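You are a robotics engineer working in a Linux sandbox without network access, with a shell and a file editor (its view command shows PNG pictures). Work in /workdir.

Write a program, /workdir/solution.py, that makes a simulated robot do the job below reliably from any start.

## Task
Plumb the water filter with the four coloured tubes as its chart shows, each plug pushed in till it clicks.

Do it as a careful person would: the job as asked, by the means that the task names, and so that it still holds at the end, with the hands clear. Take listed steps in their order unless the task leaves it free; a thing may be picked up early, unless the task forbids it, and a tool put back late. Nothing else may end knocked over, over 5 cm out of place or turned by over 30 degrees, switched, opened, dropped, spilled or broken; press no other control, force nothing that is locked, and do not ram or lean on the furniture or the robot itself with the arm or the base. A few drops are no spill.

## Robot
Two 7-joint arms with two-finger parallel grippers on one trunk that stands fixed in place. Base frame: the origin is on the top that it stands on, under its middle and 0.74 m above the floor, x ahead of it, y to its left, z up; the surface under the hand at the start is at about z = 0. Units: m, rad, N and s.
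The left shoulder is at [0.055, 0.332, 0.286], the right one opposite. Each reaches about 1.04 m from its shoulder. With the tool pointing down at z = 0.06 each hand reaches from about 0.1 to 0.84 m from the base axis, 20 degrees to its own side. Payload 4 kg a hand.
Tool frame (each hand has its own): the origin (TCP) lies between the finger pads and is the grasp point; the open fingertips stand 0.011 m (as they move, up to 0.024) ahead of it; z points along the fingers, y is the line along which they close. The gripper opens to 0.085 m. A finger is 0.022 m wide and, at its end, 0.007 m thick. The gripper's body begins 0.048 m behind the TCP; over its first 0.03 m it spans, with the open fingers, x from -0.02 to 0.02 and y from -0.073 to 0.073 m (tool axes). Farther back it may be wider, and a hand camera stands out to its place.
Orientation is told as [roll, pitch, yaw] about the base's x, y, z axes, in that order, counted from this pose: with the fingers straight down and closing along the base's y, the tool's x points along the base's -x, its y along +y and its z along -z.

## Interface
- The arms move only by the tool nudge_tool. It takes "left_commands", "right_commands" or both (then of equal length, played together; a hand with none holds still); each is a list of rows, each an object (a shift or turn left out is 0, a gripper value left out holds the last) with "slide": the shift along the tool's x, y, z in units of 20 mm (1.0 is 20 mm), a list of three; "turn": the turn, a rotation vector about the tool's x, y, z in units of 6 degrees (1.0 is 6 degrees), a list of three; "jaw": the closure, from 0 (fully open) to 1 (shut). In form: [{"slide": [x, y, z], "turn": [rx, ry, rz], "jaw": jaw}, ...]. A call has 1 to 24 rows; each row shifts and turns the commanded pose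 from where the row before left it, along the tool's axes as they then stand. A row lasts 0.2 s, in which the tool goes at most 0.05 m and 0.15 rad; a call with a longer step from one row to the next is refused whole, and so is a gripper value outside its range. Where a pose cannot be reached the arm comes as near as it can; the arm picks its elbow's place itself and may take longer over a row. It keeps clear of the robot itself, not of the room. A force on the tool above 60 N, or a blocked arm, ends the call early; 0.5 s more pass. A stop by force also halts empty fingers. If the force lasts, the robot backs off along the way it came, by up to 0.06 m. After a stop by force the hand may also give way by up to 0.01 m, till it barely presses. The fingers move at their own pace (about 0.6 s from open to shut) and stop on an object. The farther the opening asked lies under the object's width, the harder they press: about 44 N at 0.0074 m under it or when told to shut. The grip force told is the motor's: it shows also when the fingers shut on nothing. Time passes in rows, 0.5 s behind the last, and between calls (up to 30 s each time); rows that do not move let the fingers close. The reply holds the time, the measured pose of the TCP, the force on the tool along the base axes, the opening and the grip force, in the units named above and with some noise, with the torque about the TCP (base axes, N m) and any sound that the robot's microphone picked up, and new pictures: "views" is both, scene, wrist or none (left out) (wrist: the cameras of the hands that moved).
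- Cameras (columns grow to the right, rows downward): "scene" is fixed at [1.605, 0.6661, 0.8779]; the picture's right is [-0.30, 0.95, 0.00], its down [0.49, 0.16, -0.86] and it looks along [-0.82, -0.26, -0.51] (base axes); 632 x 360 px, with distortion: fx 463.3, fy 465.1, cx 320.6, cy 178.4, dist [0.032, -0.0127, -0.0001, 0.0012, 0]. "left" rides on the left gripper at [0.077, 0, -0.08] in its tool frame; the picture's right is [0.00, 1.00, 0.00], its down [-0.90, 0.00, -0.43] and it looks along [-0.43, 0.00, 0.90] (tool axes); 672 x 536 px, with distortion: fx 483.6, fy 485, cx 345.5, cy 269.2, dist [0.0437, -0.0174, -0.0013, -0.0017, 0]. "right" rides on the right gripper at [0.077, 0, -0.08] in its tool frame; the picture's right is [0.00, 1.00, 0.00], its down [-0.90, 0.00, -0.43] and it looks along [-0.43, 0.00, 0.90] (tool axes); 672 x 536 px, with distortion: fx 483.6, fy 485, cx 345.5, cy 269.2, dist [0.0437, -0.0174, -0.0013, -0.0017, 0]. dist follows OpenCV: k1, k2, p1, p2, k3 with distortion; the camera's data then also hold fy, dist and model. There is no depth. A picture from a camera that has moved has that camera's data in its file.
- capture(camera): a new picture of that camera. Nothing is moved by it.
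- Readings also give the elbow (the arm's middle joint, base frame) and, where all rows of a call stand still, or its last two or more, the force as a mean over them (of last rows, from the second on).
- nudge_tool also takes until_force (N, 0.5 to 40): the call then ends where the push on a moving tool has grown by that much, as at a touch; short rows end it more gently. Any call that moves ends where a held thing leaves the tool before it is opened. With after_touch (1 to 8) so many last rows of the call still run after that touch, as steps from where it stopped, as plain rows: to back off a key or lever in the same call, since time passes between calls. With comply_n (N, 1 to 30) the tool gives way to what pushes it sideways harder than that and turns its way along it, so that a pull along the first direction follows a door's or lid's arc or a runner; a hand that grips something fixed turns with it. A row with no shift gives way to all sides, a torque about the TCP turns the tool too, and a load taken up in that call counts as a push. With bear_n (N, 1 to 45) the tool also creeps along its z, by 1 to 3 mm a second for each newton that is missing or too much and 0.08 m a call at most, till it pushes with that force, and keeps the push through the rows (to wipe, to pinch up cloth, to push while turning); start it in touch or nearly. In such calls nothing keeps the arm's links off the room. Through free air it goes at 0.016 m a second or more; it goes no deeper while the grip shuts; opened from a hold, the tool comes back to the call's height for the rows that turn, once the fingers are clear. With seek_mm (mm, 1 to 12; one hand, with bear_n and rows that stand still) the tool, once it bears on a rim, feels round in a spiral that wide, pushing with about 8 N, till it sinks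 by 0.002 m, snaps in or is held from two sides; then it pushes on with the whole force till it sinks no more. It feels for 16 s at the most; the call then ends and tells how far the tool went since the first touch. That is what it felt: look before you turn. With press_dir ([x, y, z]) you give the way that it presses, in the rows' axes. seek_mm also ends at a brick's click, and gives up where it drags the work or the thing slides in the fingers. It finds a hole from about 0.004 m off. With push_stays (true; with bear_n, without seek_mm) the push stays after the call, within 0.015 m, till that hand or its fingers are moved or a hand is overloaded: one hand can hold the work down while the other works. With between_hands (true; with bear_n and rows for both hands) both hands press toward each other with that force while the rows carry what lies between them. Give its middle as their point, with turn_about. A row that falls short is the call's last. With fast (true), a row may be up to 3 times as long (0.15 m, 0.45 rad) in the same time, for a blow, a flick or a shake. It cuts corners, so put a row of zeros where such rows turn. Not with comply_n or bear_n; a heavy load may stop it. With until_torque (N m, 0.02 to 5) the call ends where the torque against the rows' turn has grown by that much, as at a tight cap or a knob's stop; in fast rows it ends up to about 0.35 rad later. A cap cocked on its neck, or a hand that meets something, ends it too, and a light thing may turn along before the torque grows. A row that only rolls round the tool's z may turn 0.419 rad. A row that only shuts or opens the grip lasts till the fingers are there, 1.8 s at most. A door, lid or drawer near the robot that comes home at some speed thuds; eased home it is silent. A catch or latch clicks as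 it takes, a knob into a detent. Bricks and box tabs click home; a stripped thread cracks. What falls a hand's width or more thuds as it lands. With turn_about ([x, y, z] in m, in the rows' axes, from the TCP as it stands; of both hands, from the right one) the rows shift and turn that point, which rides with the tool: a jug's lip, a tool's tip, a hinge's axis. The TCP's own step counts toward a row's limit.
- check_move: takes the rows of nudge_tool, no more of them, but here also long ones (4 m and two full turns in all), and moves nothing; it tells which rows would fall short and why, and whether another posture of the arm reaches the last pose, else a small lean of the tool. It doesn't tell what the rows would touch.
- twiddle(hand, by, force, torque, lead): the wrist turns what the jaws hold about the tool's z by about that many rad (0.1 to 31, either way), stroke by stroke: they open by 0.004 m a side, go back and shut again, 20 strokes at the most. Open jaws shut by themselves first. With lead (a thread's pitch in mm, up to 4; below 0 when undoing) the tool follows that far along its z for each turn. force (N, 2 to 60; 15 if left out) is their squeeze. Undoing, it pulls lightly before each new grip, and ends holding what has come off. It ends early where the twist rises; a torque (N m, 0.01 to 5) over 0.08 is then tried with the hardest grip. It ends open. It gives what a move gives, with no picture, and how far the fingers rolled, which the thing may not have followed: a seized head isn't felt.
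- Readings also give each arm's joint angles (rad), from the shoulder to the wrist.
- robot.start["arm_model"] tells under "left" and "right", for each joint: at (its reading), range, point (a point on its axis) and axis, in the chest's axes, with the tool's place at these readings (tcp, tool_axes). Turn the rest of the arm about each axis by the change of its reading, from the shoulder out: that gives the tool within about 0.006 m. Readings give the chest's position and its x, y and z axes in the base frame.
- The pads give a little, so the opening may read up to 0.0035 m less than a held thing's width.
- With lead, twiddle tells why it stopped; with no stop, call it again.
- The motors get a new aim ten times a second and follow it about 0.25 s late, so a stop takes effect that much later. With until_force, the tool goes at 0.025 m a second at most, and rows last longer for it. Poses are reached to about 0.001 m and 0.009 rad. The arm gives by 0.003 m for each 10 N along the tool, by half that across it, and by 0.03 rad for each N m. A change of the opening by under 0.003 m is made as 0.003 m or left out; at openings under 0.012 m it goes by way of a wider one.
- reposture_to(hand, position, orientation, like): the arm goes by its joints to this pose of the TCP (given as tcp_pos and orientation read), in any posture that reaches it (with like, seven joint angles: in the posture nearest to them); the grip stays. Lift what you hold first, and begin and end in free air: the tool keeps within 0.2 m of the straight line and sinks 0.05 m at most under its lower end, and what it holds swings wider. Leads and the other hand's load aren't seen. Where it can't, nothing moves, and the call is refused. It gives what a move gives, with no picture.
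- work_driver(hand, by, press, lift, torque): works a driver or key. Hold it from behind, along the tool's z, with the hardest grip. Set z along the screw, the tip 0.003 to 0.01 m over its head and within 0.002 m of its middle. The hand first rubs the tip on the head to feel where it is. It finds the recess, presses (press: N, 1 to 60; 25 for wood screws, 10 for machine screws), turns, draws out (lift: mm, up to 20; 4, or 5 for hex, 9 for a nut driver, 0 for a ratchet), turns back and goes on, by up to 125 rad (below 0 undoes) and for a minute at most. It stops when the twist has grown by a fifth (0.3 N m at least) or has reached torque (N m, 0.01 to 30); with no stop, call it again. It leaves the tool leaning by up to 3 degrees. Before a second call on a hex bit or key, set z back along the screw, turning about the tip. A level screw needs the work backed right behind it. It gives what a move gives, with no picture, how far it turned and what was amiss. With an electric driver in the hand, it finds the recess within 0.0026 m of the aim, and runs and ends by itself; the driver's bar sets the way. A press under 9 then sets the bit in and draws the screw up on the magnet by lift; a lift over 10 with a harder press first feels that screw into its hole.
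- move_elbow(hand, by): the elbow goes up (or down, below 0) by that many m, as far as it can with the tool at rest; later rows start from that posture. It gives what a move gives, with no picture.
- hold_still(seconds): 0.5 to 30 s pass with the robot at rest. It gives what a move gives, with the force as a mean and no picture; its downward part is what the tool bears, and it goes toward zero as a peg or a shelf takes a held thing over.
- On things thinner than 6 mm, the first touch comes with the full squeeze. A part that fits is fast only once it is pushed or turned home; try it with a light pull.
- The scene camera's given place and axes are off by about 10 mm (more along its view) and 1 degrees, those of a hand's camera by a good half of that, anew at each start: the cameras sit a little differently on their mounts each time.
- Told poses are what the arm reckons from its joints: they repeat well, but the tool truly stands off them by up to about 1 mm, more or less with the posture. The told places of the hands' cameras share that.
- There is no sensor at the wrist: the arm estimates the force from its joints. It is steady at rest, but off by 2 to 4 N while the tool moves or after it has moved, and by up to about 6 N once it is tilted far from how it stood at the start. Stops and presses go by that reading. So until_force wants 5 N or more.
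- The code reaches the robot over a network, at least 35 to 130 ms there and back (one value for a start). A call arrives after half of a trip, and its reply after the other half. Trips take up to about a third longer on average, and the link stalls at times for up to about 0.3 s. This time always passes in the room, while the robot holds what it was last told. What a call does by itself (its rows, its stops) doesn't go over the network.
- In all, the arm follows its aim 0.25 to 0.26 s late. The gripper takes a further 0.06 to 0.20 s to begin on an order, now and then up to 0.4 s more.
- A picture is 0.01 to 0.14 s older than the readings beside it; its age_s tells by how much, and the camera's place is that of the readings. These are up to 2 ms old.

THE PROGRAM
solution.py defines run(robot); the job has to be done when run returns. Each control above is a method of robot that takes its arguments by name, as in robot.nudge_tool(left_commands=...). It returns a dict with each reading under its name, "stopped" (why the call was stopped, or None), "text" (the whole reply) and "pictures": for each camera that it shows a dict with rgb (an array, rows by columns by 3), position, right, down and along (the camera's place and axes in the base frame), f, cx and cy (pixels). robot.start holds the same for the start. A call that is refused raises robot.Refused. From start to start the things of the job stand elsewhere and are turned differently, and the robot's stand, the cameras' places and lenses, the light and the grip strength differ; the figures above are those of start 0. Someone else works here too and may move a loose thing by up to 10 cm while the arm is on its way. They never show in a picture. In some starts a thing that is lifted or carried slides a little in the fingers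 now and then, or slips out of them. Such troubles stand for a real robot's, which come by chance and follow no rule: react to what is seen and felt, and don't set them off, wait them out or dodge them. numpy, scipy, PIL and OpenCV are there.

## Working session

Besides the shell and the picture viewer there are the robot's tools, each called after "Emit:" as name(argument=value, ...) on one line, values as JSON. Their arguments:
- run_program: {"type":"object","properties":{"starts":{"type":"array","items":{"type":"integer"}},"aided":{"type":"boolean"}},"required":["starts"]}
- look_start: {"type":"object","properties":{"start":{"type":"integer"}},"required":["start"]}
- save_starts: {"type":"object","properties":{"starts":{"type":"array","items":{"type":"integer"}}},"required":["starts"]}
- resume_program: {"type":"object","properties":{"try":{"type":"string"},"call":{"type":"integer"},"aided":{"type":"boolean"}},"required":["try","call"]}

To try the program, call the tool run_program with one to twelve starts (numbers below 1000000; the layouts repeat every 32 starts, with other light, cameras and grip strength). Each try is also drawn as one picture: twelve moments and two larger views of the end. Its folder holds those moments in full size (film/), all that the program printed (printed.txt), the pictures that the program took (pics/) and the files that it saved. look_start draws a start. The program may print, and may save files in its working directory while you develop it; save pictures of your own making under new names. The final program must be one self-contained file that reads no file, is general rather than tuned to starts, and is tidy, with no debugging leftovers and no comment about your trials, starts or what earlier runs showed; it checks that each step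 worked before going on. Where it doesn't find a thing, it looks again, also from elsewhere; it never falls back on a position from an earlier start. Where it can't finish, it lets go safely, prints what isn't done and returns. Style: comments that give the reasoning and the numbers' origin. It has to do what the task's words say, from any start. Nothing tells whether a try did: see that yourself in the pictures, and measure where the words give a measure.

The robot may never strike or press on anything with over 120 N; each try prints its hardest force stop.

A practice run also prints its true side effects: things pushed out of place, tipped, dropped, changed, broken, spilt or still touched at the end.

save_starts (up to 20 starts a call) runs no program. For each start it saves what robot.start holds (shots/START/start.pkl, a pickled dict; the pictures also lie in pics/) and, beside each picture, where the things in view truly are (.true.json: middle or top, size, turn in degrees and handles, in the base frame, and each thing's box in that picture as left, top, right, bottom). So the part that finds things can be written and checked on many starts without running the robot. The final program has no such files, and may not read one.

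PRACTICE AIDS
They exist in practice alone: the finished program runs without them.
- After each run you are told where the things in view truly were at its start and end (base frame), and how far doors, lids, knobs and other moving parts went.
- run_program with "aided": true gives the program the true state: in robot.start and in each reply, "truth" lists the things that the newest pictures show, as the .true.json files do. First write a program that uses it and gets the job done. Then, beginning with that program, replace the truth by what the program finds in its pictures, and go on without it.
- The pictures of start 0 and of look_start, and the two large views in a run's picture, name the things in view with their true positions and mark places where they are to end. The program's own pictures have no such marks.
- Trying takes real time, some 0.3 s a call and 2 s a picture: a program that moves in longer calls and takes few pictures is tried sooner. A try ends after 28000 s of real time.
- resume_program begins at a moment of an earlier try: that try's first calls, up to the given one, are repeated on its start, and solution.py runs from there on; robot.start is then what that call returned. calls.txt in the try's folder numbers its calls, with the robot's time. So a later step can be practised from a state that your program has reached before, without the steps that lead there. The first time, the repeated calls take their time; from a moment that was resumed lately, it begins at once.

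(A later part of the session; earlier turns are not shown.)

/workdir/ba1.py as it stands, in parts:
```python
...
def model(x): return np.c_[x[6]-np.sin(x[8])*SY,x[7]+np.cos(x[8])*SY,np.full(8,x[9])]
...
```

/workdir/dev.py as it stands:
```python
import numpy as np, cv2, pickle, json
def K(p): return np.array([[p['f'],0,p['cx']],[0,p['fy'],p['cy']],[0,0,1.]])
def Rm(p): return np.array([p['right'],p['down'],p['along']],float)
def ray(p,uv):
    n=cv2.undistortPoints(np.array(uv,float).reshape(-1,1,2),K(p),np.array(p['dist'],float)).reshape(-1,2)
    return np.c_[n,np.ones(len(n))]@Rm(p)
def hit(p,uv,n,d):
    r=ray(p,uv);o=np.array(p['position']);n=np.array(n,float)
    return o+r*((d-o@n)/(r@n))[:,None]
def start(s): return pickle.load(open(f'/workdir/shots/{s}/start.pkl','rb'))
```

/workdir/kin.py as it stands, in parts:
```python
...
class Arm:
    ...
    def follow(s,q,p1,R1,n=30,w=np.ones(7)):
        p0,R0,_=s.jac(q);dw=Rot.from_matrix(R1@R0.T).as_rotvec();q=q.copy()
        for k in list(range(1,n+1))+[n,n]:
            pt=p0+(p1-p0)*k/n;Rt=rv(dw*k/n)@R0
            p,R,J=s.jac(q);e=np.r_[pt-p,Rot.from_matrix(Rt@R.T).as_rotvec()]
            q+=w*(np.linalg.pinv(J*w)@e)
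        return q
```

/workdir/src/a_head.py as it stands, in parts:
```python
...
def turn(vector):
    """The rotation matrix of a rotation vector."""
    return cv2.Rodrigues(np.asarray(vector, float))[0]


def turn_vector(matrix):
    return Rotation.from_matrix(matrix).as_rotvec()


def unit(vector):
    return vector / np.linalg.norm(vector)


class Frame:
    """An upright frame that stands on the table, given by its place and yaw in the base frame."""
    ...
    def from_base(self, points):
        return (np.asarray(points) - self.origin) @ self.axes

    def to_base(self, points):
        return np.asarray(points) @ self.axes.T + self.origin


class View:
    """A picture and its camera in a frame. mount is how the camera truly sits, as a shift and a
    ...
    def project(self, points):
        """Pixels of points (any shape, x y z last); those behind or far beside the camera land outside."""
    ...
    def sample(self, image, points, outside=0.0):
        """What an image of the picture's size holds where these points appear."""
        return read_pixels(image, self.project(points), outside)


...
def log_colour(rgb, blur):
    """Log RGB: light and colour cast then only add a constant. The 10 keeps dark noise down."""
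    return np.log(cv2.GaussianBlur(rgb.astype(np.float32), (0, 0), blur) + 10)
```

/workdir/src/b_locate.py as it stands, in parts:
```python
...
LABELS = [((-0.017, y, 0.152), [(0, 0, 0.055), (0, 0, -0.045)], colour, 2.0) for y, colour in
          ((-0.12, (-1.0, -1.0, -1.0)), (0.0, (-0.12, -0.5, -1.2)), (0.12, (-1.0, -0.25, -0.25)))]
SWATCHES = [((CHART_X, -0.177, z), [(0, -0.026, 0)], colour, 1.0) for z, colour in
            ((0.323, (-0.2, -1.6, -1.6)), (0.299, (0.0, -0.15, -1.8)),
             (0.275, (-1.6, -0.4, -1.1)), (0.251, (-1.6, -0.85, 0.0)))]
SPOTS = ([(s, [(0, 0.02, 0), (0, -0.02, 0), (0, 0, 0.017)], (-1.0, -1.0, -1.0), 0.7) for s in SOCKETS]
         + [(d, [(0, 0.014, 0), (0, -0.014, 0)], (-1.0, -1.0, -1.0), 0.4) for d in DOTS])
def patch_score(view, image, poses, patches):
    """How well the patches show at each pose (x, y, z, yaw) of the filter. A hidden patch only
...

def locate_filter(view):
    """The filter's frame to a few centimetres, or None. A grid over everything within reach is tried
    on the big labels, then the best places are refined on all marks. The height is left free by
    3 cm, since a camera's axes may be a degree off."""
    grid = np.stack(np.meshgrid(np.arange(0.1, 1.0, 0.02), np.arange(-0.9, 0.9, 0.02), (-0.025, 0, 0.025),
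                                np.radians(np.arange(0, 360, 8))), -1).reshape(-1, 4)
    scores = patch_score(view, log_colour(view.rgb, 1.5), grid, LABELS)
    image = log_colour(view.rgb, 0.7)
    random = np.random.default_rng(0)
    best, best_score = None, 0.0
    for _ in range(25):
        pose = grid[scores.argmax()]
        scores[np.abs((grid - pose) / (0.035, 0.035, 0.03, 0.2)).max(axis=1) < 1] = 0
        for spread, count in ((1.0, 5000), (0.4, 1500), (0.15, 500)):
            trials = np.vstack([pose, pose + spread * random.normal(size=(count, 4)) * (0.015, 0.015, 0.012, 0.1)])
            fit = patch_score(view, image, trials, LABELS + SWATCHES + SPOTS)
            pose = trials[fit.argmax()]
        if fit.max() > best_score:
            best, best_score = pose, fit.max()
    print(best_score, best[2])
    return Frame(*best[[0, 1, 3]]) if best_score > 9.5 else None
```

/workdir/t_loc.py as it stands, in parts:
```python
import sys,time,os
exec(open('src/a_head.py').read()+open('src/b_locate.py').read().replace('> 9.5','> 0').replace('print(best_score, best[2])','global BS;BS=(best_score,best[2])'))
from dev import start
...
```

```bash
cd /workdir/src; python3 - <<'E'
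s=open('b_locate.py').read()
i=s.index('def locate_filter')
s=s[:i]+'''def refine_place(view, image, pose):
    """A shrinking random search round a pose of the filter; gives the best pose and its score."""
    random = np.random.default_rng(0)
    for spread, count in ((1.0, 5000), (0.4, 1500), (0.15, 500)):
        trials = np.vstack([pose, pose + spread * random.normal(size=(count, 4)) * (0.015, 0.015, 0.012, 0.1)])
        scores = patch_score(view, image, trials, LABELS + SWATCHES + SPOTS)
        pose = trials[scores.argmax()]
    return pose, scores.max()


def locate_filter(picture):
    """The filter's frame to a few centimetres, or None. A grid over everything within reach is tried
    on the big labels, then its best places are refined on all marks. The height is left free by
    3 cm, since a camera's axes may be a degree off. Half of the marks' weight must show."""
    view = View(picture)
    grid = np.stack(np.meshgrid(np.arange(0.1, 1.0, 0.02), np.arange(-0.9, 0.9, 0.02), (-0.025, 0, 0.025),
                                np.radians(np.arange(0, 360, 8))), -1).reshape(-1, 4)
    scores = patch_score(view, log_colour(view.rgb, 1.5), grid, LABELS)
    image = log_colour(view.rgb, 0.7)
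    found = []
    for _ in range(25):
        pose = grid[scores.argmax()]
        scores[np.abs((grid - pose) / (0.035, 0.035, 0.03, 0.2)).max(axis=1) < 1] = 0
        found.append(refine_place(view, image, pose))
    pose, score = max(found, key=lambda f: f[1])
    return Frame(*pose[[0, 1, 3]]) if score > 9.5 else None


'''
open('b_locate.py','w').write(s)
E
cat > c_sockets.py <<'E'
# ---------------------------------------------------------------- sockets and calibration

def rim_pixels(view, shade, socket, reach, least):
    """Pixels on the rim of a socket's disc, sought within reach of where it should be; None unless
    that share (least) of the rim shows. shade is the picture's log brightness."""
    angles = np.linspace(0, 2 * np.pi, 60, endpoint=False)
    spokes = np.outer(np.cos(angles), Y) + np.outer(np.sin(angles), Z)
    steps = np.arange(-reach, reach + 1e-6, 0.0007)
    centres = socket + np.array([y * Y + z * Z for y in steps for z in steps])
    inner, outer = (view.sample(shade, centres[:, None] + (DISC_RADIUS + d) * spokes, np.nan) for d in (-0.0013, 0.0013))
    centre = centres[np.clip(np.nan_to_num(outer - inner), 0, 0.4).sum(axis=1).argmax()]

    radii = DISC_RADIUS + np.linspace(-0.0025, 0.0025, 51)
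    profile = np.exp(np.nan_to_num(view.sample(shade, centre + radii[:, None, None] * spokes, np.nan)))
    dark, light = profile[:8].mean(axis=0), profile[-8:].mean(axis=0)
    # The rim lies where the brightness is half way from the disc's to the face's.
    rim = radii[-1] - 0.005 * np.clip((profile - dark) / np.maximum(light - dark, 1e-3), 0, 1).mean(axis=0)
    good = (light > 1.3 * dark) & (dark > 5) & (np.abs(rim - DISC_RADIUS) < 0.0012)
    if good.mean() < least:
        return None
    terms = np.c_[spokes[:, 1:], np.ones(len(angles))]
    circle = least_squares(lambda c: (terms @ c - rim)[good], (0, 0, DISC_RADIUS), loss="cauchy", f_scale=0.0002).x
    good &= np.abs(terms @ circle - rim) < 0.0005
    return view.project(centre + rim[good, None] * spokes[good]) if good.mean() >= least else None


def find_rims(view, reach, least):
    """The rims in a view as (socket number, rays in the camera's axes) for each socket that shows."""
    shade = np.log(cv2.GaussianBlur(view.rgb.astype(np.float32).mean(axis=2), (0, 0), 0.6) + 2)
    rims = []
    for number, socket in enumerate(SOCKETS):
        pixels = rim_pixels(view, shade, socket, reach, least)
        if pixels is not None:
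            rims.append((number, np.array([view.ray(p) for p in pixels]) @ view.axes))
    return rims


def rim_errors(position, axes, rims):
    """By how many mm the rays miss their rims on the face."""
    errors = []
    for number, rays in rims:
        rays = rays @ axes.T
        hits = position - rays * (position[0] / rays[:, :1])
        errors.append(1000 * (np.linalg.norm(hits - SOCKETS[number], axis=1) - DISC_RADIUS))
    return np.concatenate(errors)


def calibrate(sightings, frame):
    """The filter's frame and the camera's mount that explain (picture, rims) from several sides.
    The mount is held near nought by its stated scatter, 6 mm and 0.6 degrees. The last figure is
    the typical miss in mm."""
    def errors(numbers):
        views = [(View(picture, Frame(*numbers[:3]), numbers[3:]), rims) for picture, rims in sightings]
        # The points of one rim err together, so that they count as a few only.
        return np.r_[np.concatenate([0.5 * rim_errors(v.position, v.axes, rims) for v, rims in views]),
                     numbers[3:6] / 0.006, numbers[6:] / 0.01]

    fit = least_squares(errors, np.r_[frame.numbers, np.zeros(6)], x_scale=0.01, loss="soft_l1", f_scale=0.5)
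    return Frame(*fit.x[:3]), fit.x[3:], 2 * np.median(np.abs(fit.fun))


E
cat > d_arm.py <<'E'
# ---------------------------------------------------------------- the arm

class Trouble(Exception):
    """A step that could not be done."""


# What the arm keeps off, as boxes (low corner, high corner) in the filter's frame.
OBSTACLES = np.array([
    [(-0.10, -0.25, 0.0), (0.0, 0.25, 0.08)],           # the block with the sockets
    [(-0.105, -0.22, 0.0), (-0.088, 0.22, 0.505)],      # the chart's board
    [(-0.09, -0.23, 0.0), (-0.010, 0.16, 0.225)],       # canisters and supply nipple
    [(-0.09, 0.20, 0.0), (0.008, 0.23, 0.24)],          # the spout, which juts out over the face
    [(-2.0, -2.0, -1.0), (2.0, 2.0, 0.0)],              # the table
    [(-2.0, -2.0, 0.0), (-0.42, 2.0, 2.0)],             # the wall behind
])
# The hand as balls (x, y, z, radius) in the tool's axes: wrist, its sensor pod, palm, knuckles, camera.
HAND_BALLS = np.array([(0, 0, -0.31, 0.065), (0, 0, -0.26, 0.055), (0, 0, -0.21, 0.052), (0, 0, -0.17, 0.05),
                       (0.06, 0.025, -0.17, 0.035), (0.06, -0.025, -0.17, 0.035), (0, 0, -0.135, 0.042),
                       (0, 0, -0.105, 0.04), (0, 0.05, -0.07, 0.022), (0, -0.05, -0.07, 0.022),
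                       (0.083, 0, -0.09, 0.032)])
TOOL_DOWN = np.diag([-1.0, 1.0, -1.0])    # the tool's axes at the orientation (0, 0, 0)
FULL_OPENING = 0.085
COMFORT = 0.02                            # room beyond which a posture is good enough


def hand_axes(tilt=0.0, roll=0.0, yaw=0.0):
    """Tool axes in the filter's frame, from degrees. At nought the fingers point down and close along
    the face, with the camera away from it. tilt leans the wrist away from the face, roll leans it to
    the left, and yaw turns all that about the vertical."""
    return turn(np.radians(yaw) * Z) @ turn(np.radians(roll) * X) @ turn(np.radians(tilt) * Y) @ np.diag([1.0, -1, -1])


class Arm:
    """One arm. Poses are (position, axes) in its frame, which is the filter's once that is known."""

    def __init__(self, robot, side):
        self.robot, self.side = robot, side
        self.reading = robot.start
        self.model = robot.start["arm_model"][side]
        self.limits = np.array(self.model["range"])
        self.limits[3, 0] = 0.3           # a nearly straight elbow cannot follow the rows
        self.mount = np.zeros(6)
        self.doubt = 0.0                  # by how much the filter may stand elsewhere
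        self.heard = []
        self.set_frame(Frame())

    def set_frame(self, frame):
        self.frame = frame
        chest, chest_axes = np.array(self.robot.start["chest position"]), np.array(self.robot.start["chest axes"])
        self.joint_points = frame.from_base(np.array(self.model["point"]) @ chest_axes + chest)
        self.joint_axes = np.array([unit(a) for a in self.model["axis"]]) @ chest_axes @ frame.axes
        self.rest_position = frame.from_base(np.array(self.model["tcp"]) @ chest_axes + chest)
        self.rest_axes = turn(turn_vector((np.array(self.model["tool_axes"]) @ chest_axes @ frame.axes).T))
        self.aim = self.pose              # the commanded pose, from which the next rows count

    # ---- readings

    @property
    def pose(self):
        axes = Rotation.from_euler("xyz", self.reading[self.side + "_orientation"]).as_matrix() @ TOOL_DOWN
        return self.frame.from_base(self.reading[self.side + "_tcp_pos"]), self.frame.axes.T @ axes

    @property
    def joints(self):
        return np.array(self.reading[self.side + "_joint angles"])

    @property
    def force(self):
        told = self.reading.get(self.side + "_mean force", self.reading[self.side + "_contact_force"])
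        return np.array(told) @ self.frame.axes

    @property
    def width(self):
        return self.reading[self.side + "_width"]

    def note(self, reply):
        self.reading = reply
        self.heard += [line for line in reply["text"].splitlines() if line.startswith("heard")]
        return reply["stopped"]

    def look(self):
        return View(self.robot.capture(camera=self.side)["pictures"][self.side], self.frame, self.mount)

    # ---- the model

    def chain(self, joints):
        """The tool's pose and each joint's point and axis at these joint angles."""
        rotation, shift = np.eye(3), np.zeros(3)
        points, axes = np.empty((7, 3)), np.empty((7, 3))
        for i, (point, axis) in enumerate(zip(self.joint_points, self.joint_axes)):
            points[i], axes[i] = rotation @ point + shift, rotation @ axis
            rotation = rotation @ turn(axis * (joints[i] - self.model["at"][i]))
            shift = points[i] - rotation @ point
        return (rotation @ self.rest_position + shift, rotation @ self.rest_axes), points, axes

    def room(self, joints):
        """The least room to an obstacle or (4 rad counting as 1 m) to a joint's limit. The links are
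        46 mm in radius and the joints' housings stand out farther; the rest is a margin."""
        (position, axes), points, _ = self.chain(joints)
        along = np.linspace(0, 1, 9)[:, None]
        shoulder, elbow, wrist = points[[1, 3, 5]]
        centres = np.vstack([shoulder + along * (elbow - shoulder), elbow + along * (wrist - elbow),
                             position + HAND_BALLS[:, :3] @ axes.T])
        radii = np.r_[np.full(8, 0.066), 0.08, np.full(9, 0.062), HAND_BALLS[:, 3]]
        outside = np.maximum(np.maximum(OBSTACLES[:, 0] - centres[:, None], centres[:, None] - OBSTACLES[:, 1]), 0)
        gap = (np.linalg.norm(outside, axis=2).min(axis=1) - radii).min() - self.doubt
        return min(gap, (np.minimum(joints - self.limits[:, 0], self.limits[:, 1] - joints).min() - 0.03) / 4)

    def solve(self, joints, pose, rounds=2):
        """Steps to a pose with the least joint motion, as the robot's rows take them. Also gives
        what is left of the way and the direction in which the joints can move with the tool at rest."""
        for _ in range(rounds):
            (position, axes), points, hinges = self.chain(joints)
            error = np.r_[pose[0] - position, cv2.Rodrigues(pose[1] @ axes.T)[0].ravel()]
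            left, sizes, right = np.linalg.svd(np.r_[np.cross(hinges, position - points).T, hinges.T])
            step = right[:6].T @ (sizes / (sizes ** 2 + 1e-4) * (left.T @ error))
            joints = joints + step * min(1.0, 0.4 / (np.abs(step).max() + 1e-9))
        return joints, np.linalg.norm(error[:3]) + 0.2 * np.linalg.norm(error[3:]), right[6]

    def rehearse(self, joints, poses):
        """The least room on straight ways through the poses."""
        least = np.inf
        for pose in poses:
            for part in between(self.chain(joints)[0], pose, 0.025, 0.1):
                joints, miss, _ = self.solve(joints, part)
                least = min(least, self.room(joints), 0.05 - 10 * miss)
        return least

    def swings(self, joints):
        """The postures that the elbow can swing to with the tool at rest, each with how far that is."""
        pose, floor = self.chain(joints)[0], min(0.0, self.room(joints))
        found = [(0.0, joints)]
        for sign in (1, -1):
            posture, heading = joints, sign * self.solve(joints, pose, 1)[2]
            for far in np.arange(1, 21) * 0.15:
                posture, _, free = self.solve(posture + 0.15 * heading, pose)
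                heading = free * np.sign(free @ heading)
                if self.room(posture) < floor:
                    break
                found.append((far, posture))
        return found

    def posture_for(self, pose):
        """The roomiest posture at a pose and its room; below nought, the pose is out of the question.
        The search starts from the elbow up or out, over the line from the shoulder to the wrist."""
        wrist = pose[0] + pose[1] @ HAND_BALLS[0, :3]
        reach = wrist - self.joint_points[1]
        if not 0.245 < np.linalg.norm(reach) < 0.725:      # the links are 0.421 and 0.314 long
            return None, -1.0
        up = self.joint_axes[0, 2]
        heading = np.arctan2(*(self.frame.axes @ reach)[1::-1])
        best = None, -1.0
        for out in (0.0, 0.7, -0.7):
            seed = np.array([up * (heading - 0.6 * out), 0.6, up * -1.2 * out, 1.5, 0, 1.0, 0])
            seed[6] = turn_vector(pose[1] @ self.chain(seed)[0][1].T) @ self.chain(seed)[2][6]
            joints, miss, _ = self.solve(seed, pose, 14)
            room = self.room(joints) if miss < 0.002 else -1.0
            if room > best[1]:
                best = joints, room
            if room > COMFORT:
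                return best
        if best[0] is not None:
            best = max(((posture, self.room(posture)) for _, posture in self.swings(best[0])), key=lambda b: b[1])
        return best

    # ---- moving

    def play(self, rows, **options):
        """Plays rows. Gives why they were stopped, or None."""
        for first in range(0, len(rows), 24):
            stopped = self.note(self.robot.nudge_tool(**{self.side + "_commands": rows[first:first + 24]}, **options))
            if stopped:
                self.aim = self.pose
                return stopped
        return None

    def slide(self, pose, step=0.03, rest=0, **options):
        """Takes the commanded pose straight to a pose, at step metres a row, then rests some rows."""
        rows = []
        for part in between(self.aim, pose, step, min(0.12, 8 * step)):
            position, axes = self.aim
            rows.append({"slide": (axes.T @ (part[0] - position) / 0.02).tolist(),
                         "turn": (turn_vector(axes.T @ part[1]) / np.radians(6)).tolist()})
            self.aim = part
        return self.play(rows + [{}] * rest, **options)

    def reposture(self, pose, joints):
        orientation = Rotation.from_matrix(self.frame.axes @ pose[1] @ TOOL_DOWN).as_euler("xyz")
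        self.note(self.robot.reposture_to(hand=self.side, position=self.frame.to_base(pose[0]).tolist(),
                                          orientation=orientation.tolist(), like=joints.tolist()))
        self.aim = pose

    def prepare(self, poses):
        """Swings the elbow as little as gives room on the way through the poses; tells that room."""
        room = self.rehearse(self.joints, poses)
        if room >= COMFORT:
            return room
        tried = [(self.rehearse(posture, poses), far, posture) for far, posture in self.swings(self.joints)]
        room, far, posture = max(tried, key=lambda t: min(t[0], 1.5 * COMFORT) - 0.005 * t[1])
        if far > 0 and room > 0:
            start, pose = self.joints, self.aim
            # The joints move in proportion, so short swings keep the tool in its place.
            for share in np.linspace(0, 1, int(far / 0.5) + 2)[1:]:
                self.reposture(pose, self.solve(start + share * (posture - start), self.chain(start)[0], 4)[0])
        return room

    def move(self, pose, then=(), step=0.03, halvings=3):
        """A straight move through free air, in a posture that also suits the poses that follow."""
        if self.prepare([pose, *then]) < 0 and (not then or self.prepare([pose]) < 0):
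            if not halvings:
                raise Trouble("no clear way for the arm")
            self.move(between(self.aim, pose, count=2)[0], (), step, halvings - 1)
            return self.move(pose, then, step, halvings - 1)
        for _ in range(3):
            stopped = self.slide(pose, step)
            if stopped:
                raise Trouble(stopped)
            # The arm scatters round its aim by half a millimetre; what is more is an error of the aim.
            off = np.linalg.norm(self.pose[0] - pose[0]) + 0.1 * np.linalg.norm(turn_vector(self.pose[1] @ pose[1].T))
            self.aim = between(self.aim, self.pose, count=2)[0] if off < 0.003 else self.pose
            if off < 0.003:
                return
        raise Trouble("the arm does not reach its pose")

    def open_to(self, width):
        self.play([{"jaw": float(1 - width / FULL_OPENING)}])


def between(start, end, step=1.0, angle=1.0, count=None):
    """Evenly spaced poses after start, up to and with end."""
    shift, spin = end[0] - start[0], turn_vector(end[1] @ start[1].T)
    count = count or int(max(np.linalg.norm(shift) / step, np.linalg.norm(spin) / angle)) + 1
    return [(start[0] + shift * k / count, turn(spin * k / count) @ start[1]) for k in range(1, count + 1)]


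E
cd ..; cat > t_arm.py <<'E'
import sys,time,os,pickle
for f in 'a_head b_locate c_sockets d_arm'.split(): exec(open(f'src/{f}.py').read())
from dev import start
np.set_printoptions(precision=2,suppress=True,linewidth=200)
LOC={**pickle.load(open('loc0.pkl','rb')),**pickle.load(open('loc1.pkl','rb'))}
class R_:
    def __init__(s,n): s.start=start(n)
def arm_for(n):
    f=np.mean([v[:2] for k,v in LOC.items() if k%32==n%32],0)
    side='left' if f[1]>0 else 'right'
    a=Arm(R_(n),side);a.set_frame(Frame(*f,np.radians(-45 if side=='left' else -135)));return a
if __name__=='__main__':
  for n in (2,16,12):
    a=arm_for(n);print(n,a.joint_points[1],a.pose[0],a.chain(a.joints)[0][0]-a.pose[0],a.room(a.joints))
    t=time.time()
    for k in range(8):
        print(k,end=' ')
        for roll in (-20,-10,0,10,20,30):
            A=hand_axes(20,roll);q,r=a.posture_for((SOCKETS[k]+0.013*X-0.021*A[:,2],A));print('%6.3f'%r,end=' ')
        print(q)
    print(time.time()-t)
    for x in (0.05,0.12,0.2):
      for y in np.arange(-0.28,0.35,0.06):
        best='--'
        for roll in (0,8,-8,15,-15,22,-22,30):
            for tilt in (20,15,0,-15) if roll else (20,15):
                A=hand_axes(tilt,roll);q,r=a.posture_for((np.array([x,y,0.005])-0.024*A[:,2],A))
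                if r>0: best=f'{tilt}/{roll}';break
            if r>0: break
        print('%7s'%best,end='')
      print()
E
python3 t_arm.py
```

```text
2 [-0.24 -0.41  0.29] [-0.1   0.01  0.46] [-0.  0.  0.] 0.010089818847632964
0  0.026  0.026  0.026  0.026  0.031  0.032 [ 0.91  0.72  0.35  2.14  0.53  0.68 -0.39]
1  0.026  0.026  0.022  0.026  0.026  0.023 [ 0.76  0.74  0.41  2.09  0.58  0.62 -0.26]
2  0.026  0.026  0.026  0.026  0.026  0.023 [ 0.66  0.76  0.44  2.03  0.59  0.59 -0.15]
3  0.026  0.026  0.026  0.026  0.026  0.023 [0.51 0.8  0.45 1.91 0.58 0.57 0.  ]
4  0.014  0.026  0.026  0.026  0.026  0.023 [0.41 0.84 0.45 1.81 0.55 0.58 0.12]
5 -0.063  0.002  0.026  0.026  0.026  0.023 [0.27 0.89 0.43 1.64 0.51 0.62 0.27]
6 -1.000 -0.062  0.003  0.019  0.026  0.023 [ 0.37  1.04  0.78  1.5  -0.09  0.62  0.81]
7 -1.000 -1.000 -1.000 -0.009  0.014  0.014 [ 0.41  1.44  1.46  1.27 -1.03  1.    1.42]
0.3418605327606201
   20/0   20/0   20/0   20/0   20/0   20/0   20/0   20/0  20/15  20/22     --
   20/0   20/0   20/0   20/0   20/0   20/0   20/0   20/8  20/15   0/22     --
   20/0   20/0   20/0   20/0   20/0   20/0   20/8    0/8   0/15 -15/22     --
16 [ 0.27 -0.41  0.29] [ 0.16 -0.15  0.46] [ 0.  0. -0.] 0.05976000000000004
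0  0.026  0.026  0.006 -1.000 -1.000 -1.000 None
1  0.026  0.026  0.026  0.014 -1.000 -1.000 None
2  0.026  0.026  0.026  0.026  0.012 -1.000 None
3  0.026  0.026  0.026  0.026  0.026  0.022 [-1.06  1.45 -1.51  2.41 -0.98 -1.42 -0.55]
4  0.026  0.026  0.026  0.026  0.026  0.023 [-0.52  0.68 -0.25  2.29 -0.08 -0.42 -1.81]
5  0.025  0.026  0.026  0.026  0.026  0.023 [-0.63  0.74 -0.31  2.08 -0.12 -0.26 -1.67]
6  0.010  0.014  0.014  0.019  0.026  0.023 [-0.67  0.79 -0.32  1.92 -0.15 -0.14 -1.59]
7 -1.000  0.008  0.008  0.008  0.014  0.014 [-0.54  0.84 -0.06  1.69 -1.44  0.16 -0.36]
0.41234898567199707
  -15/8    0/8   20/0   20/0   20/0   20/0   20/0   20/0   20/0   20/0   20/8
 -15/-8  -15/8   20/0   20/0   20/0   20/0   20/0   20/0   20/0   20/0   20/8
-15/-15   0/-8   20/0   20/0   20/0   20/0   20/0   20/0   20/0   20/0   20/8
12 [ 0.19 -0.42  0.29] [ 0.08 -0.25  0.51] [ 0. -0.  0.] 0.004759999999999993
0  0.026  0.022 -1.000 -1.000 -1.000 -1.000 None
1  0.026  0.026  0.026 -1.000 -1.000 -1.000 None
2  0.026  0.026  0.026  0.026 -1.000 -1.000 None
3  0.026  0.026  0.026  0.026  0.026  0.003 [-1.37  1.41 -1.48  2.49 -0.97 -1.25 -0.39]
4  0.026  0.026  0.026  0.026  0.026  0.023 [-1.01  0.75 -0.57  2.34 -0.19 -0.43 -1.38]
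5  0.025  0.026  0.026  0.026  0.026  0.023 [-1.01  0.79 -0.54  2.12 -0.23 -0.25 -1.3 ]
6  0.010  0.014  0.014  0.019  0.026  0.023 [-0.98  0.82 -0.49  1.95 -0.25 -0.11 -1.28]
7 -1.000  0.008  0.008  0.008  0.014  0.014 [-1.03  0.93 -0.59  1.7   1.16  0.13 -2.6 ]
0.33135390281677246
  0/-15  20/-8   20/0   20/0   20/0   20/0   20/0   20/0   20/0   20/0   20/8
-15/-15  20/-8   20/0   20/0   20/0   20/0   20/0   20/0   20/0   20/0   20/8
 20/-15  20/-8   20/0   20/0   20/0   20/0   20/0   20/0   20/0   20/0   20/8
```

```bash
cd /workdir && ls -la . src runs && cat src/a_head.py src/b_locate.py
```

```text
.:
total 104
drwxr-xr-x  8 agent agent 4096 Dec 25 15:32 .
drwxr-xr-x 22 root  root  4096 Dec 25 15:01 ..
-rw-r--r--  1 agent agent  422 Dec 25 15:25 ba0.pkl
-rw-r--r--  1 agent agent 2951 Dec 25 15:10 ba0.py
-rw-r--r--  1 agent agent  422 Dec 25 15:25 ba0_old.pkl
-rw-r--r--  1 agent agent 1094 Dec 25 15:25 ba1.py
-rw-r--r--  1 agent agent  544 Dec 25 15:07 dev.py
-rw-r--r--  1 agent agent 1171 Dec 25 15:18 kin.py
-rw-r--r--  1 agent agent 1925 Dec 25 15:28 l0.txt
-rw-r--r--  1 agent agent 1934 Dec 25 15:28 l1.txt
-rw-r--r--  1 agent agent 1746 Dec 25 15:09 lib0.py
-rw-r--r--  1 agent agent 2138 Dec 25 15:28 loc0.pkl
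-rw-r--r--  1 agent agent 2138 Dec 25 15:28 loc1.pkl
-rw-r--r--  1 agent agent 2252 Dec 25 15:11 m1.py
-rw-r--r--  1 agent agent  626 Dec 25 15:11 m2.py
-rw-r--r--  1 agent agent  534 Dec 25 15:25 m3.py
-rw-r--r--  1 agent agent  691 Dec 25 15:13 mont.py
drwxr-xr-x  2 agent agent 4096 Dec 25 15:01 pics
drwxr-xr-x  6 agent agent 4096 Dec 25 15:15 runs
drwxr-xr-x 74 agent agent 4096 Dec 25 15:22 shots
-rw-r--r--  1 agent agent 2900 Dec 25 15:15 solution.py
drwxr-xr-x  2 agent agent 4096 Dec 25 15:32 src
drwxr-xr-x  3 agent agent 4096 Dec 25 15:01 start0
-rw-r--r--  1 agent agent 1372 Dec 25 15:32 t_arm.py
-rw-r--r--  1 agent agent  600 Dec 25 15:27 t_loc.py
drwxr-xr-x  2 agent agent 4096 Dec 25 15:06 v

runs:
total 24
drwxr-xr-x 6 agent agent 4096 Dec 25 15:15 .
drwxr-xr-x 8 agent agent 4096 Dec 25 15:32 ..
drwxr-xr-x 4 agent agent 4096 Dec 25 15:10 003_start16
drwxr-xr-x 4 agent agent 4096 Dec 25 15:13 004_start16
drwxr-xr-x 4 agent agent 4096 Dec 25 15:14 005_start16
drwxr-xr-x 4 agent agent 4096 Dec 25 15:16 006_start16

src:
total 40
drwxr-xr-x 2 agent agent  4096 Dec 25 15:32 .
drwxr-xr-x 8 agent agent  4096 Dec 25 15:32 ..
-rw-r--r-- 1 agent agent  4479 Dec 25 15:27 a_head.py
-rw-r--r-- 1 agent agent  3477 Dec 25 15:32 b_locate.py
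-rw-r--r-- 1 agent agent  3358 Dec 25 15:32 c_sockets.py
-rw-r--r-- 1 agent agent 12357 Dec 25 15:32 d_arm.py
"""Plumb the water filter: find it, read its chart, and plug in the four tubes with one hand.

Nearly everything is reckoned in the filter's frame: the origin lies on the table under the middle
of the face with the sockets, x points out of that face, y along it to a viewer's right, z up.
Lengths are in metres. The sizes of the filter and the plugs were measured in hand-camera pictures.
"""
import itertools

import cv2
import numpy as np
from scipy.optimize import least_squares, minimize
from scipy.spatial.transform import Rotation

X, Y, Z = np.eye(3)
COLOURS = ("red", "yellow", "green", "blue")

# The filter: eight sockets in a row, each a dark disc round a hole, and above them the chart,
# which draws that row to a smaller scale as eight black dots with a coloured line under each.
SOCKET_Y = np.array([-0.215, -0.146, -0.094, -0.026, 0.026, 0.094, 0.146, 0.215])
SOCKETS = np.c_[np.zeros(8), SOCKET_Y, np.full(8, 0.040)]
DISC_RADIUS = 0.011
CHART_X = -0.091
DOTS = np.c_[np.full(8, CHART_X), 0.813 * SOCKET_Y, np.full(8, 0.414)]
DOT_RADIUS = 0.0058


# ---------------------------------------------------------------- geometry and cameras

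def turn(vector):
    """The rotation matrix of a rotation vector."""
    return cv2.Rodrigues(np.asarray(vector, float))[0]


def turn_vector(matrix):
    return Rotation.from_matrix(matrix).as_rotvec()


def unit(vector):
    return vector / np.linalg.norm(vector)


class Frame:
    """An upright frame that stands on the table, given by its place and yaw in the base frame."""

    def __init__(self, x=0.0, y=0.0, yaw=0.0):
        self.numbers = np.array([x, y, yaw])
        self.origin = np.array([x, y, 0.0])
        self.axes = turn(yaw * Z)

    def from_base(self, points):
        return (np.asarray(points) - self.origin) @ self.axes

    def to_base(self, points):
        return np.asarray(points) @ self.axes.T + self.origin


class View:
    """A picture and its camera in a frame. mount is how the camera truly sits, as a shift and a
    rotation vector in the camera's own axes."""

    def __init__(self, picture, frame=Frame(), mount=np.zeros(6)):
        self.picture = picture
        self.rgb = picture["rgb"]
        told = Rotation.from_matrix(np.array([picture[k] for k in ("right", "down", "along")]).T).as_matrix()
        self.position = frame.from_base(picture["position"] + told @ mount[:3])
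        self.axes = frame.axes.T @ told @ turn(mount[3:])
        self.focal = np.array([picture["f"], picture.get("fy", picture["f"])])
        self.centre = np.array([picture["cx"], picture["cy"]])
        self.dist = np.array(picture.get("dist", np.zeros(5)), float)

    def project(self, points):
        """Pixels of points (any shape, x y z last); those behind or far beside the camera land outside."""
        local = (points - self.position) @ self.axes
        depth = np.maximum(local[..., 2], 1e-4)
        x, y = np.clip(local[..., 0] / depth, -1.5, 1.5), np.clip(local[..., 1] / depth, -1.5, 1.5)
        k1, k2, p1, p2, k3 = self.dist
        r2 = np.minimum(x * x + y * y, 2.0)
        gain = 1 + r2 * (k1 + r2 * (k2 + r2 * k3))
        u = x * gain + 2 * p1 * x * y + p2 * (r2 + 2 * x * x)
        v = y * gain + p1 * (r2 + 2 * y * y) + 2 * p2 * x * y
        return np.stack([u, v], -1) * self.focal + self.centre

    def ray(self, pixel):
        flat = cv2.undistortPoints(((np.asarray(pixel, float) - self.centre) / self.focal).reshape(1, 1, 2),
                                   np.eye(3), self.dist).ravel()
        return self.axes @ np.r_[flat, 1.0]

    def sample(self, image, points, outside=0.0):
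        """What an image of the picture's size holds where these points appear."""
        return read_pixels(image, self.project(points), outside)


def read_pixels(image, pixels, outside=0.0):
    """Bilinear look-up at pixels of any shape."""
    flat = pixels.reshape(-1, 2).astype(np.float32)
    count, row = len(flat), 1024          # remap takes no side over 32767, so fold the list into rows
    flat = np.pad(flat, ((0, -count % row), (0, 0))).reshape(-1, row, 2)
    values = cv2.remap(image, flat, None, cv2.INTER_LINEAR, borderValue=(outside,) * 4)
    return values.reshape((-1,) + image.shape[2:])[:count].reshape(pixels.shape[:-1] + image.shape[2:])


def log_colour(rgb, blur):
    """Log RGB: light and colour cast then only add a constant. The 10 keeps dark noise down."""
    return np.log(cv2.GaussianBlur(rgb.astype(np.float32), (0, 0), blur) + 10)


# ---------------------------------------------------------------- finding the filter roughly

# Coloured patches as (middle, ways to white next to it, log colour against that white, weight).
LABELS = [((-0.017, y, 0.152), [(0, 0, 0.055), (0, 0, -0.045)], colour, 2.0) for y, colour in
          ((-0.12, (-1.0, -1.0, -1.0)), (0.0, (-0.12, -0.5, -1.2)), (0.12, (-1.0, -0.25, -0.25)))]
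SWATCHES = [((CHART_X, -0.177, z), [(0, -0.026, 0)], colour, 1.0) for z, colour in
            ((0.323, (-0.2, -1.6, -1.6)), (0.299, (0.0, -0.15, -1.8)),
             (0.275, (-1.6, -0.4, -1.1)), (0.251, (-1.6, -0.85, 0.0)))]
SPOTS = ([(s, [(0, 0.02, 0), (0, -0.02, 0), (0, 0, 0.017)], (-1.0, -1.0, -1.0), 0.7) for s in SOCKETS]
         + [(d, [(0, 0.014, 0), (0, -0.014, 0)], (-1.0, -1.0, -1.0), 0.4) for d in DOTS])


def patch_score(view, image, poses, patches):
    """How well the patches show at each pose (x, y, z, yaw) of the filter. A hidden patch only
    fails to add its share, so an arm in front of the filter does no harm."""
    cos, sin = np.cos(poses[:, 3]), np.sin(poses[:, 3])

    def colour_at(p):
        placed = poses[:, :3] + np.c_[cos * p[0] - sin * p[1], sin * p[0] + cos * p[1], np.full(len(poses), p[2])]
        return view.sample(image, placed, np.nan)

    shade_counts_half = np.eye(3) - 0.5 / 3
    total = 0
    for middle, ways, colour, weight in patches:
        expected = shade_counts_half @ colour
        inner = colour_at(middle)
        shares = []
        for way in ways:
            seen = np.nan_to_num(inner - colour_at(np.add(middle, way))) @ shade_counts_half
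            size = np.linalg.norm(seen, axis=1) + 1e-6
            strength = np.tanh(2.5 * size / np.linalg.norm(expected))
            shares.append(strength * np.clip((seen @ unit(expected) / size - 0.6) / 0.35, 0, 1))
        total = total + weight * np.min(shares, axis=0)
    facing = (view.position[0] - poses[:, 0]) * cos + (view.position[1] - poses[:, 1]) * sin > 0.05
    return total * facing


def refine_place(view, image, pose):
    """A shrinking random search round a pose of the filter; gives the best pose and its score."""
    random = np.random.default_rng(0)
    for spread, count in ((1.0, 5000), (0.4, 1500), (0.15, 500)):
        trials = np.vstack([pose, pose + spread * random.normal(size=(count, 4)) * (0.015, 0.015, 0.012, 0.1)])
        scores = patch_score(view, image, trials, LABELS + SWATCHES + SPOTS)
        pose = trials[scores.argmax()]
    return pose, scores.max()


def locate_filter(picture):
    """The filter's frame to a few centimetres, or None. A grid over everything within reach is tried
    on the big labels, then its best places are refined on all marks. The height is left free by
    3 cm, since a camera's axes may be a degree off. Half of the marks' weight must show."""
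    view = View(picture)
    grid = np.stack(np.meshgrid(np.arange(0.1, 1.0, 0.02), np.arange(-0.9, 0.9, 0.02), (-0.025, 0, 0.025),
                                np.radians(np.arange(0, 360, 8))), -1).reshape(-1, 4)
    scores = patch_score(view, log_colour(view.rgb, 1.5), grid, LABELS)
    image = log_colour(view.rgb, 0.7)
    found = []
    for _ in range(25):
        pose = grid[scores.argmax()]
        scores[np.abs((grid - pose) / (0.035, 0.035, 0.03, 0.2)).max(axis=1) < 1] = 0
        found.append(refine_place(view, image, pose))
    pose, score = max(found, key=lambda f: f[1])
    return Frame(*pose[[0, 1, 3]]) if score > 9.5 else None
```

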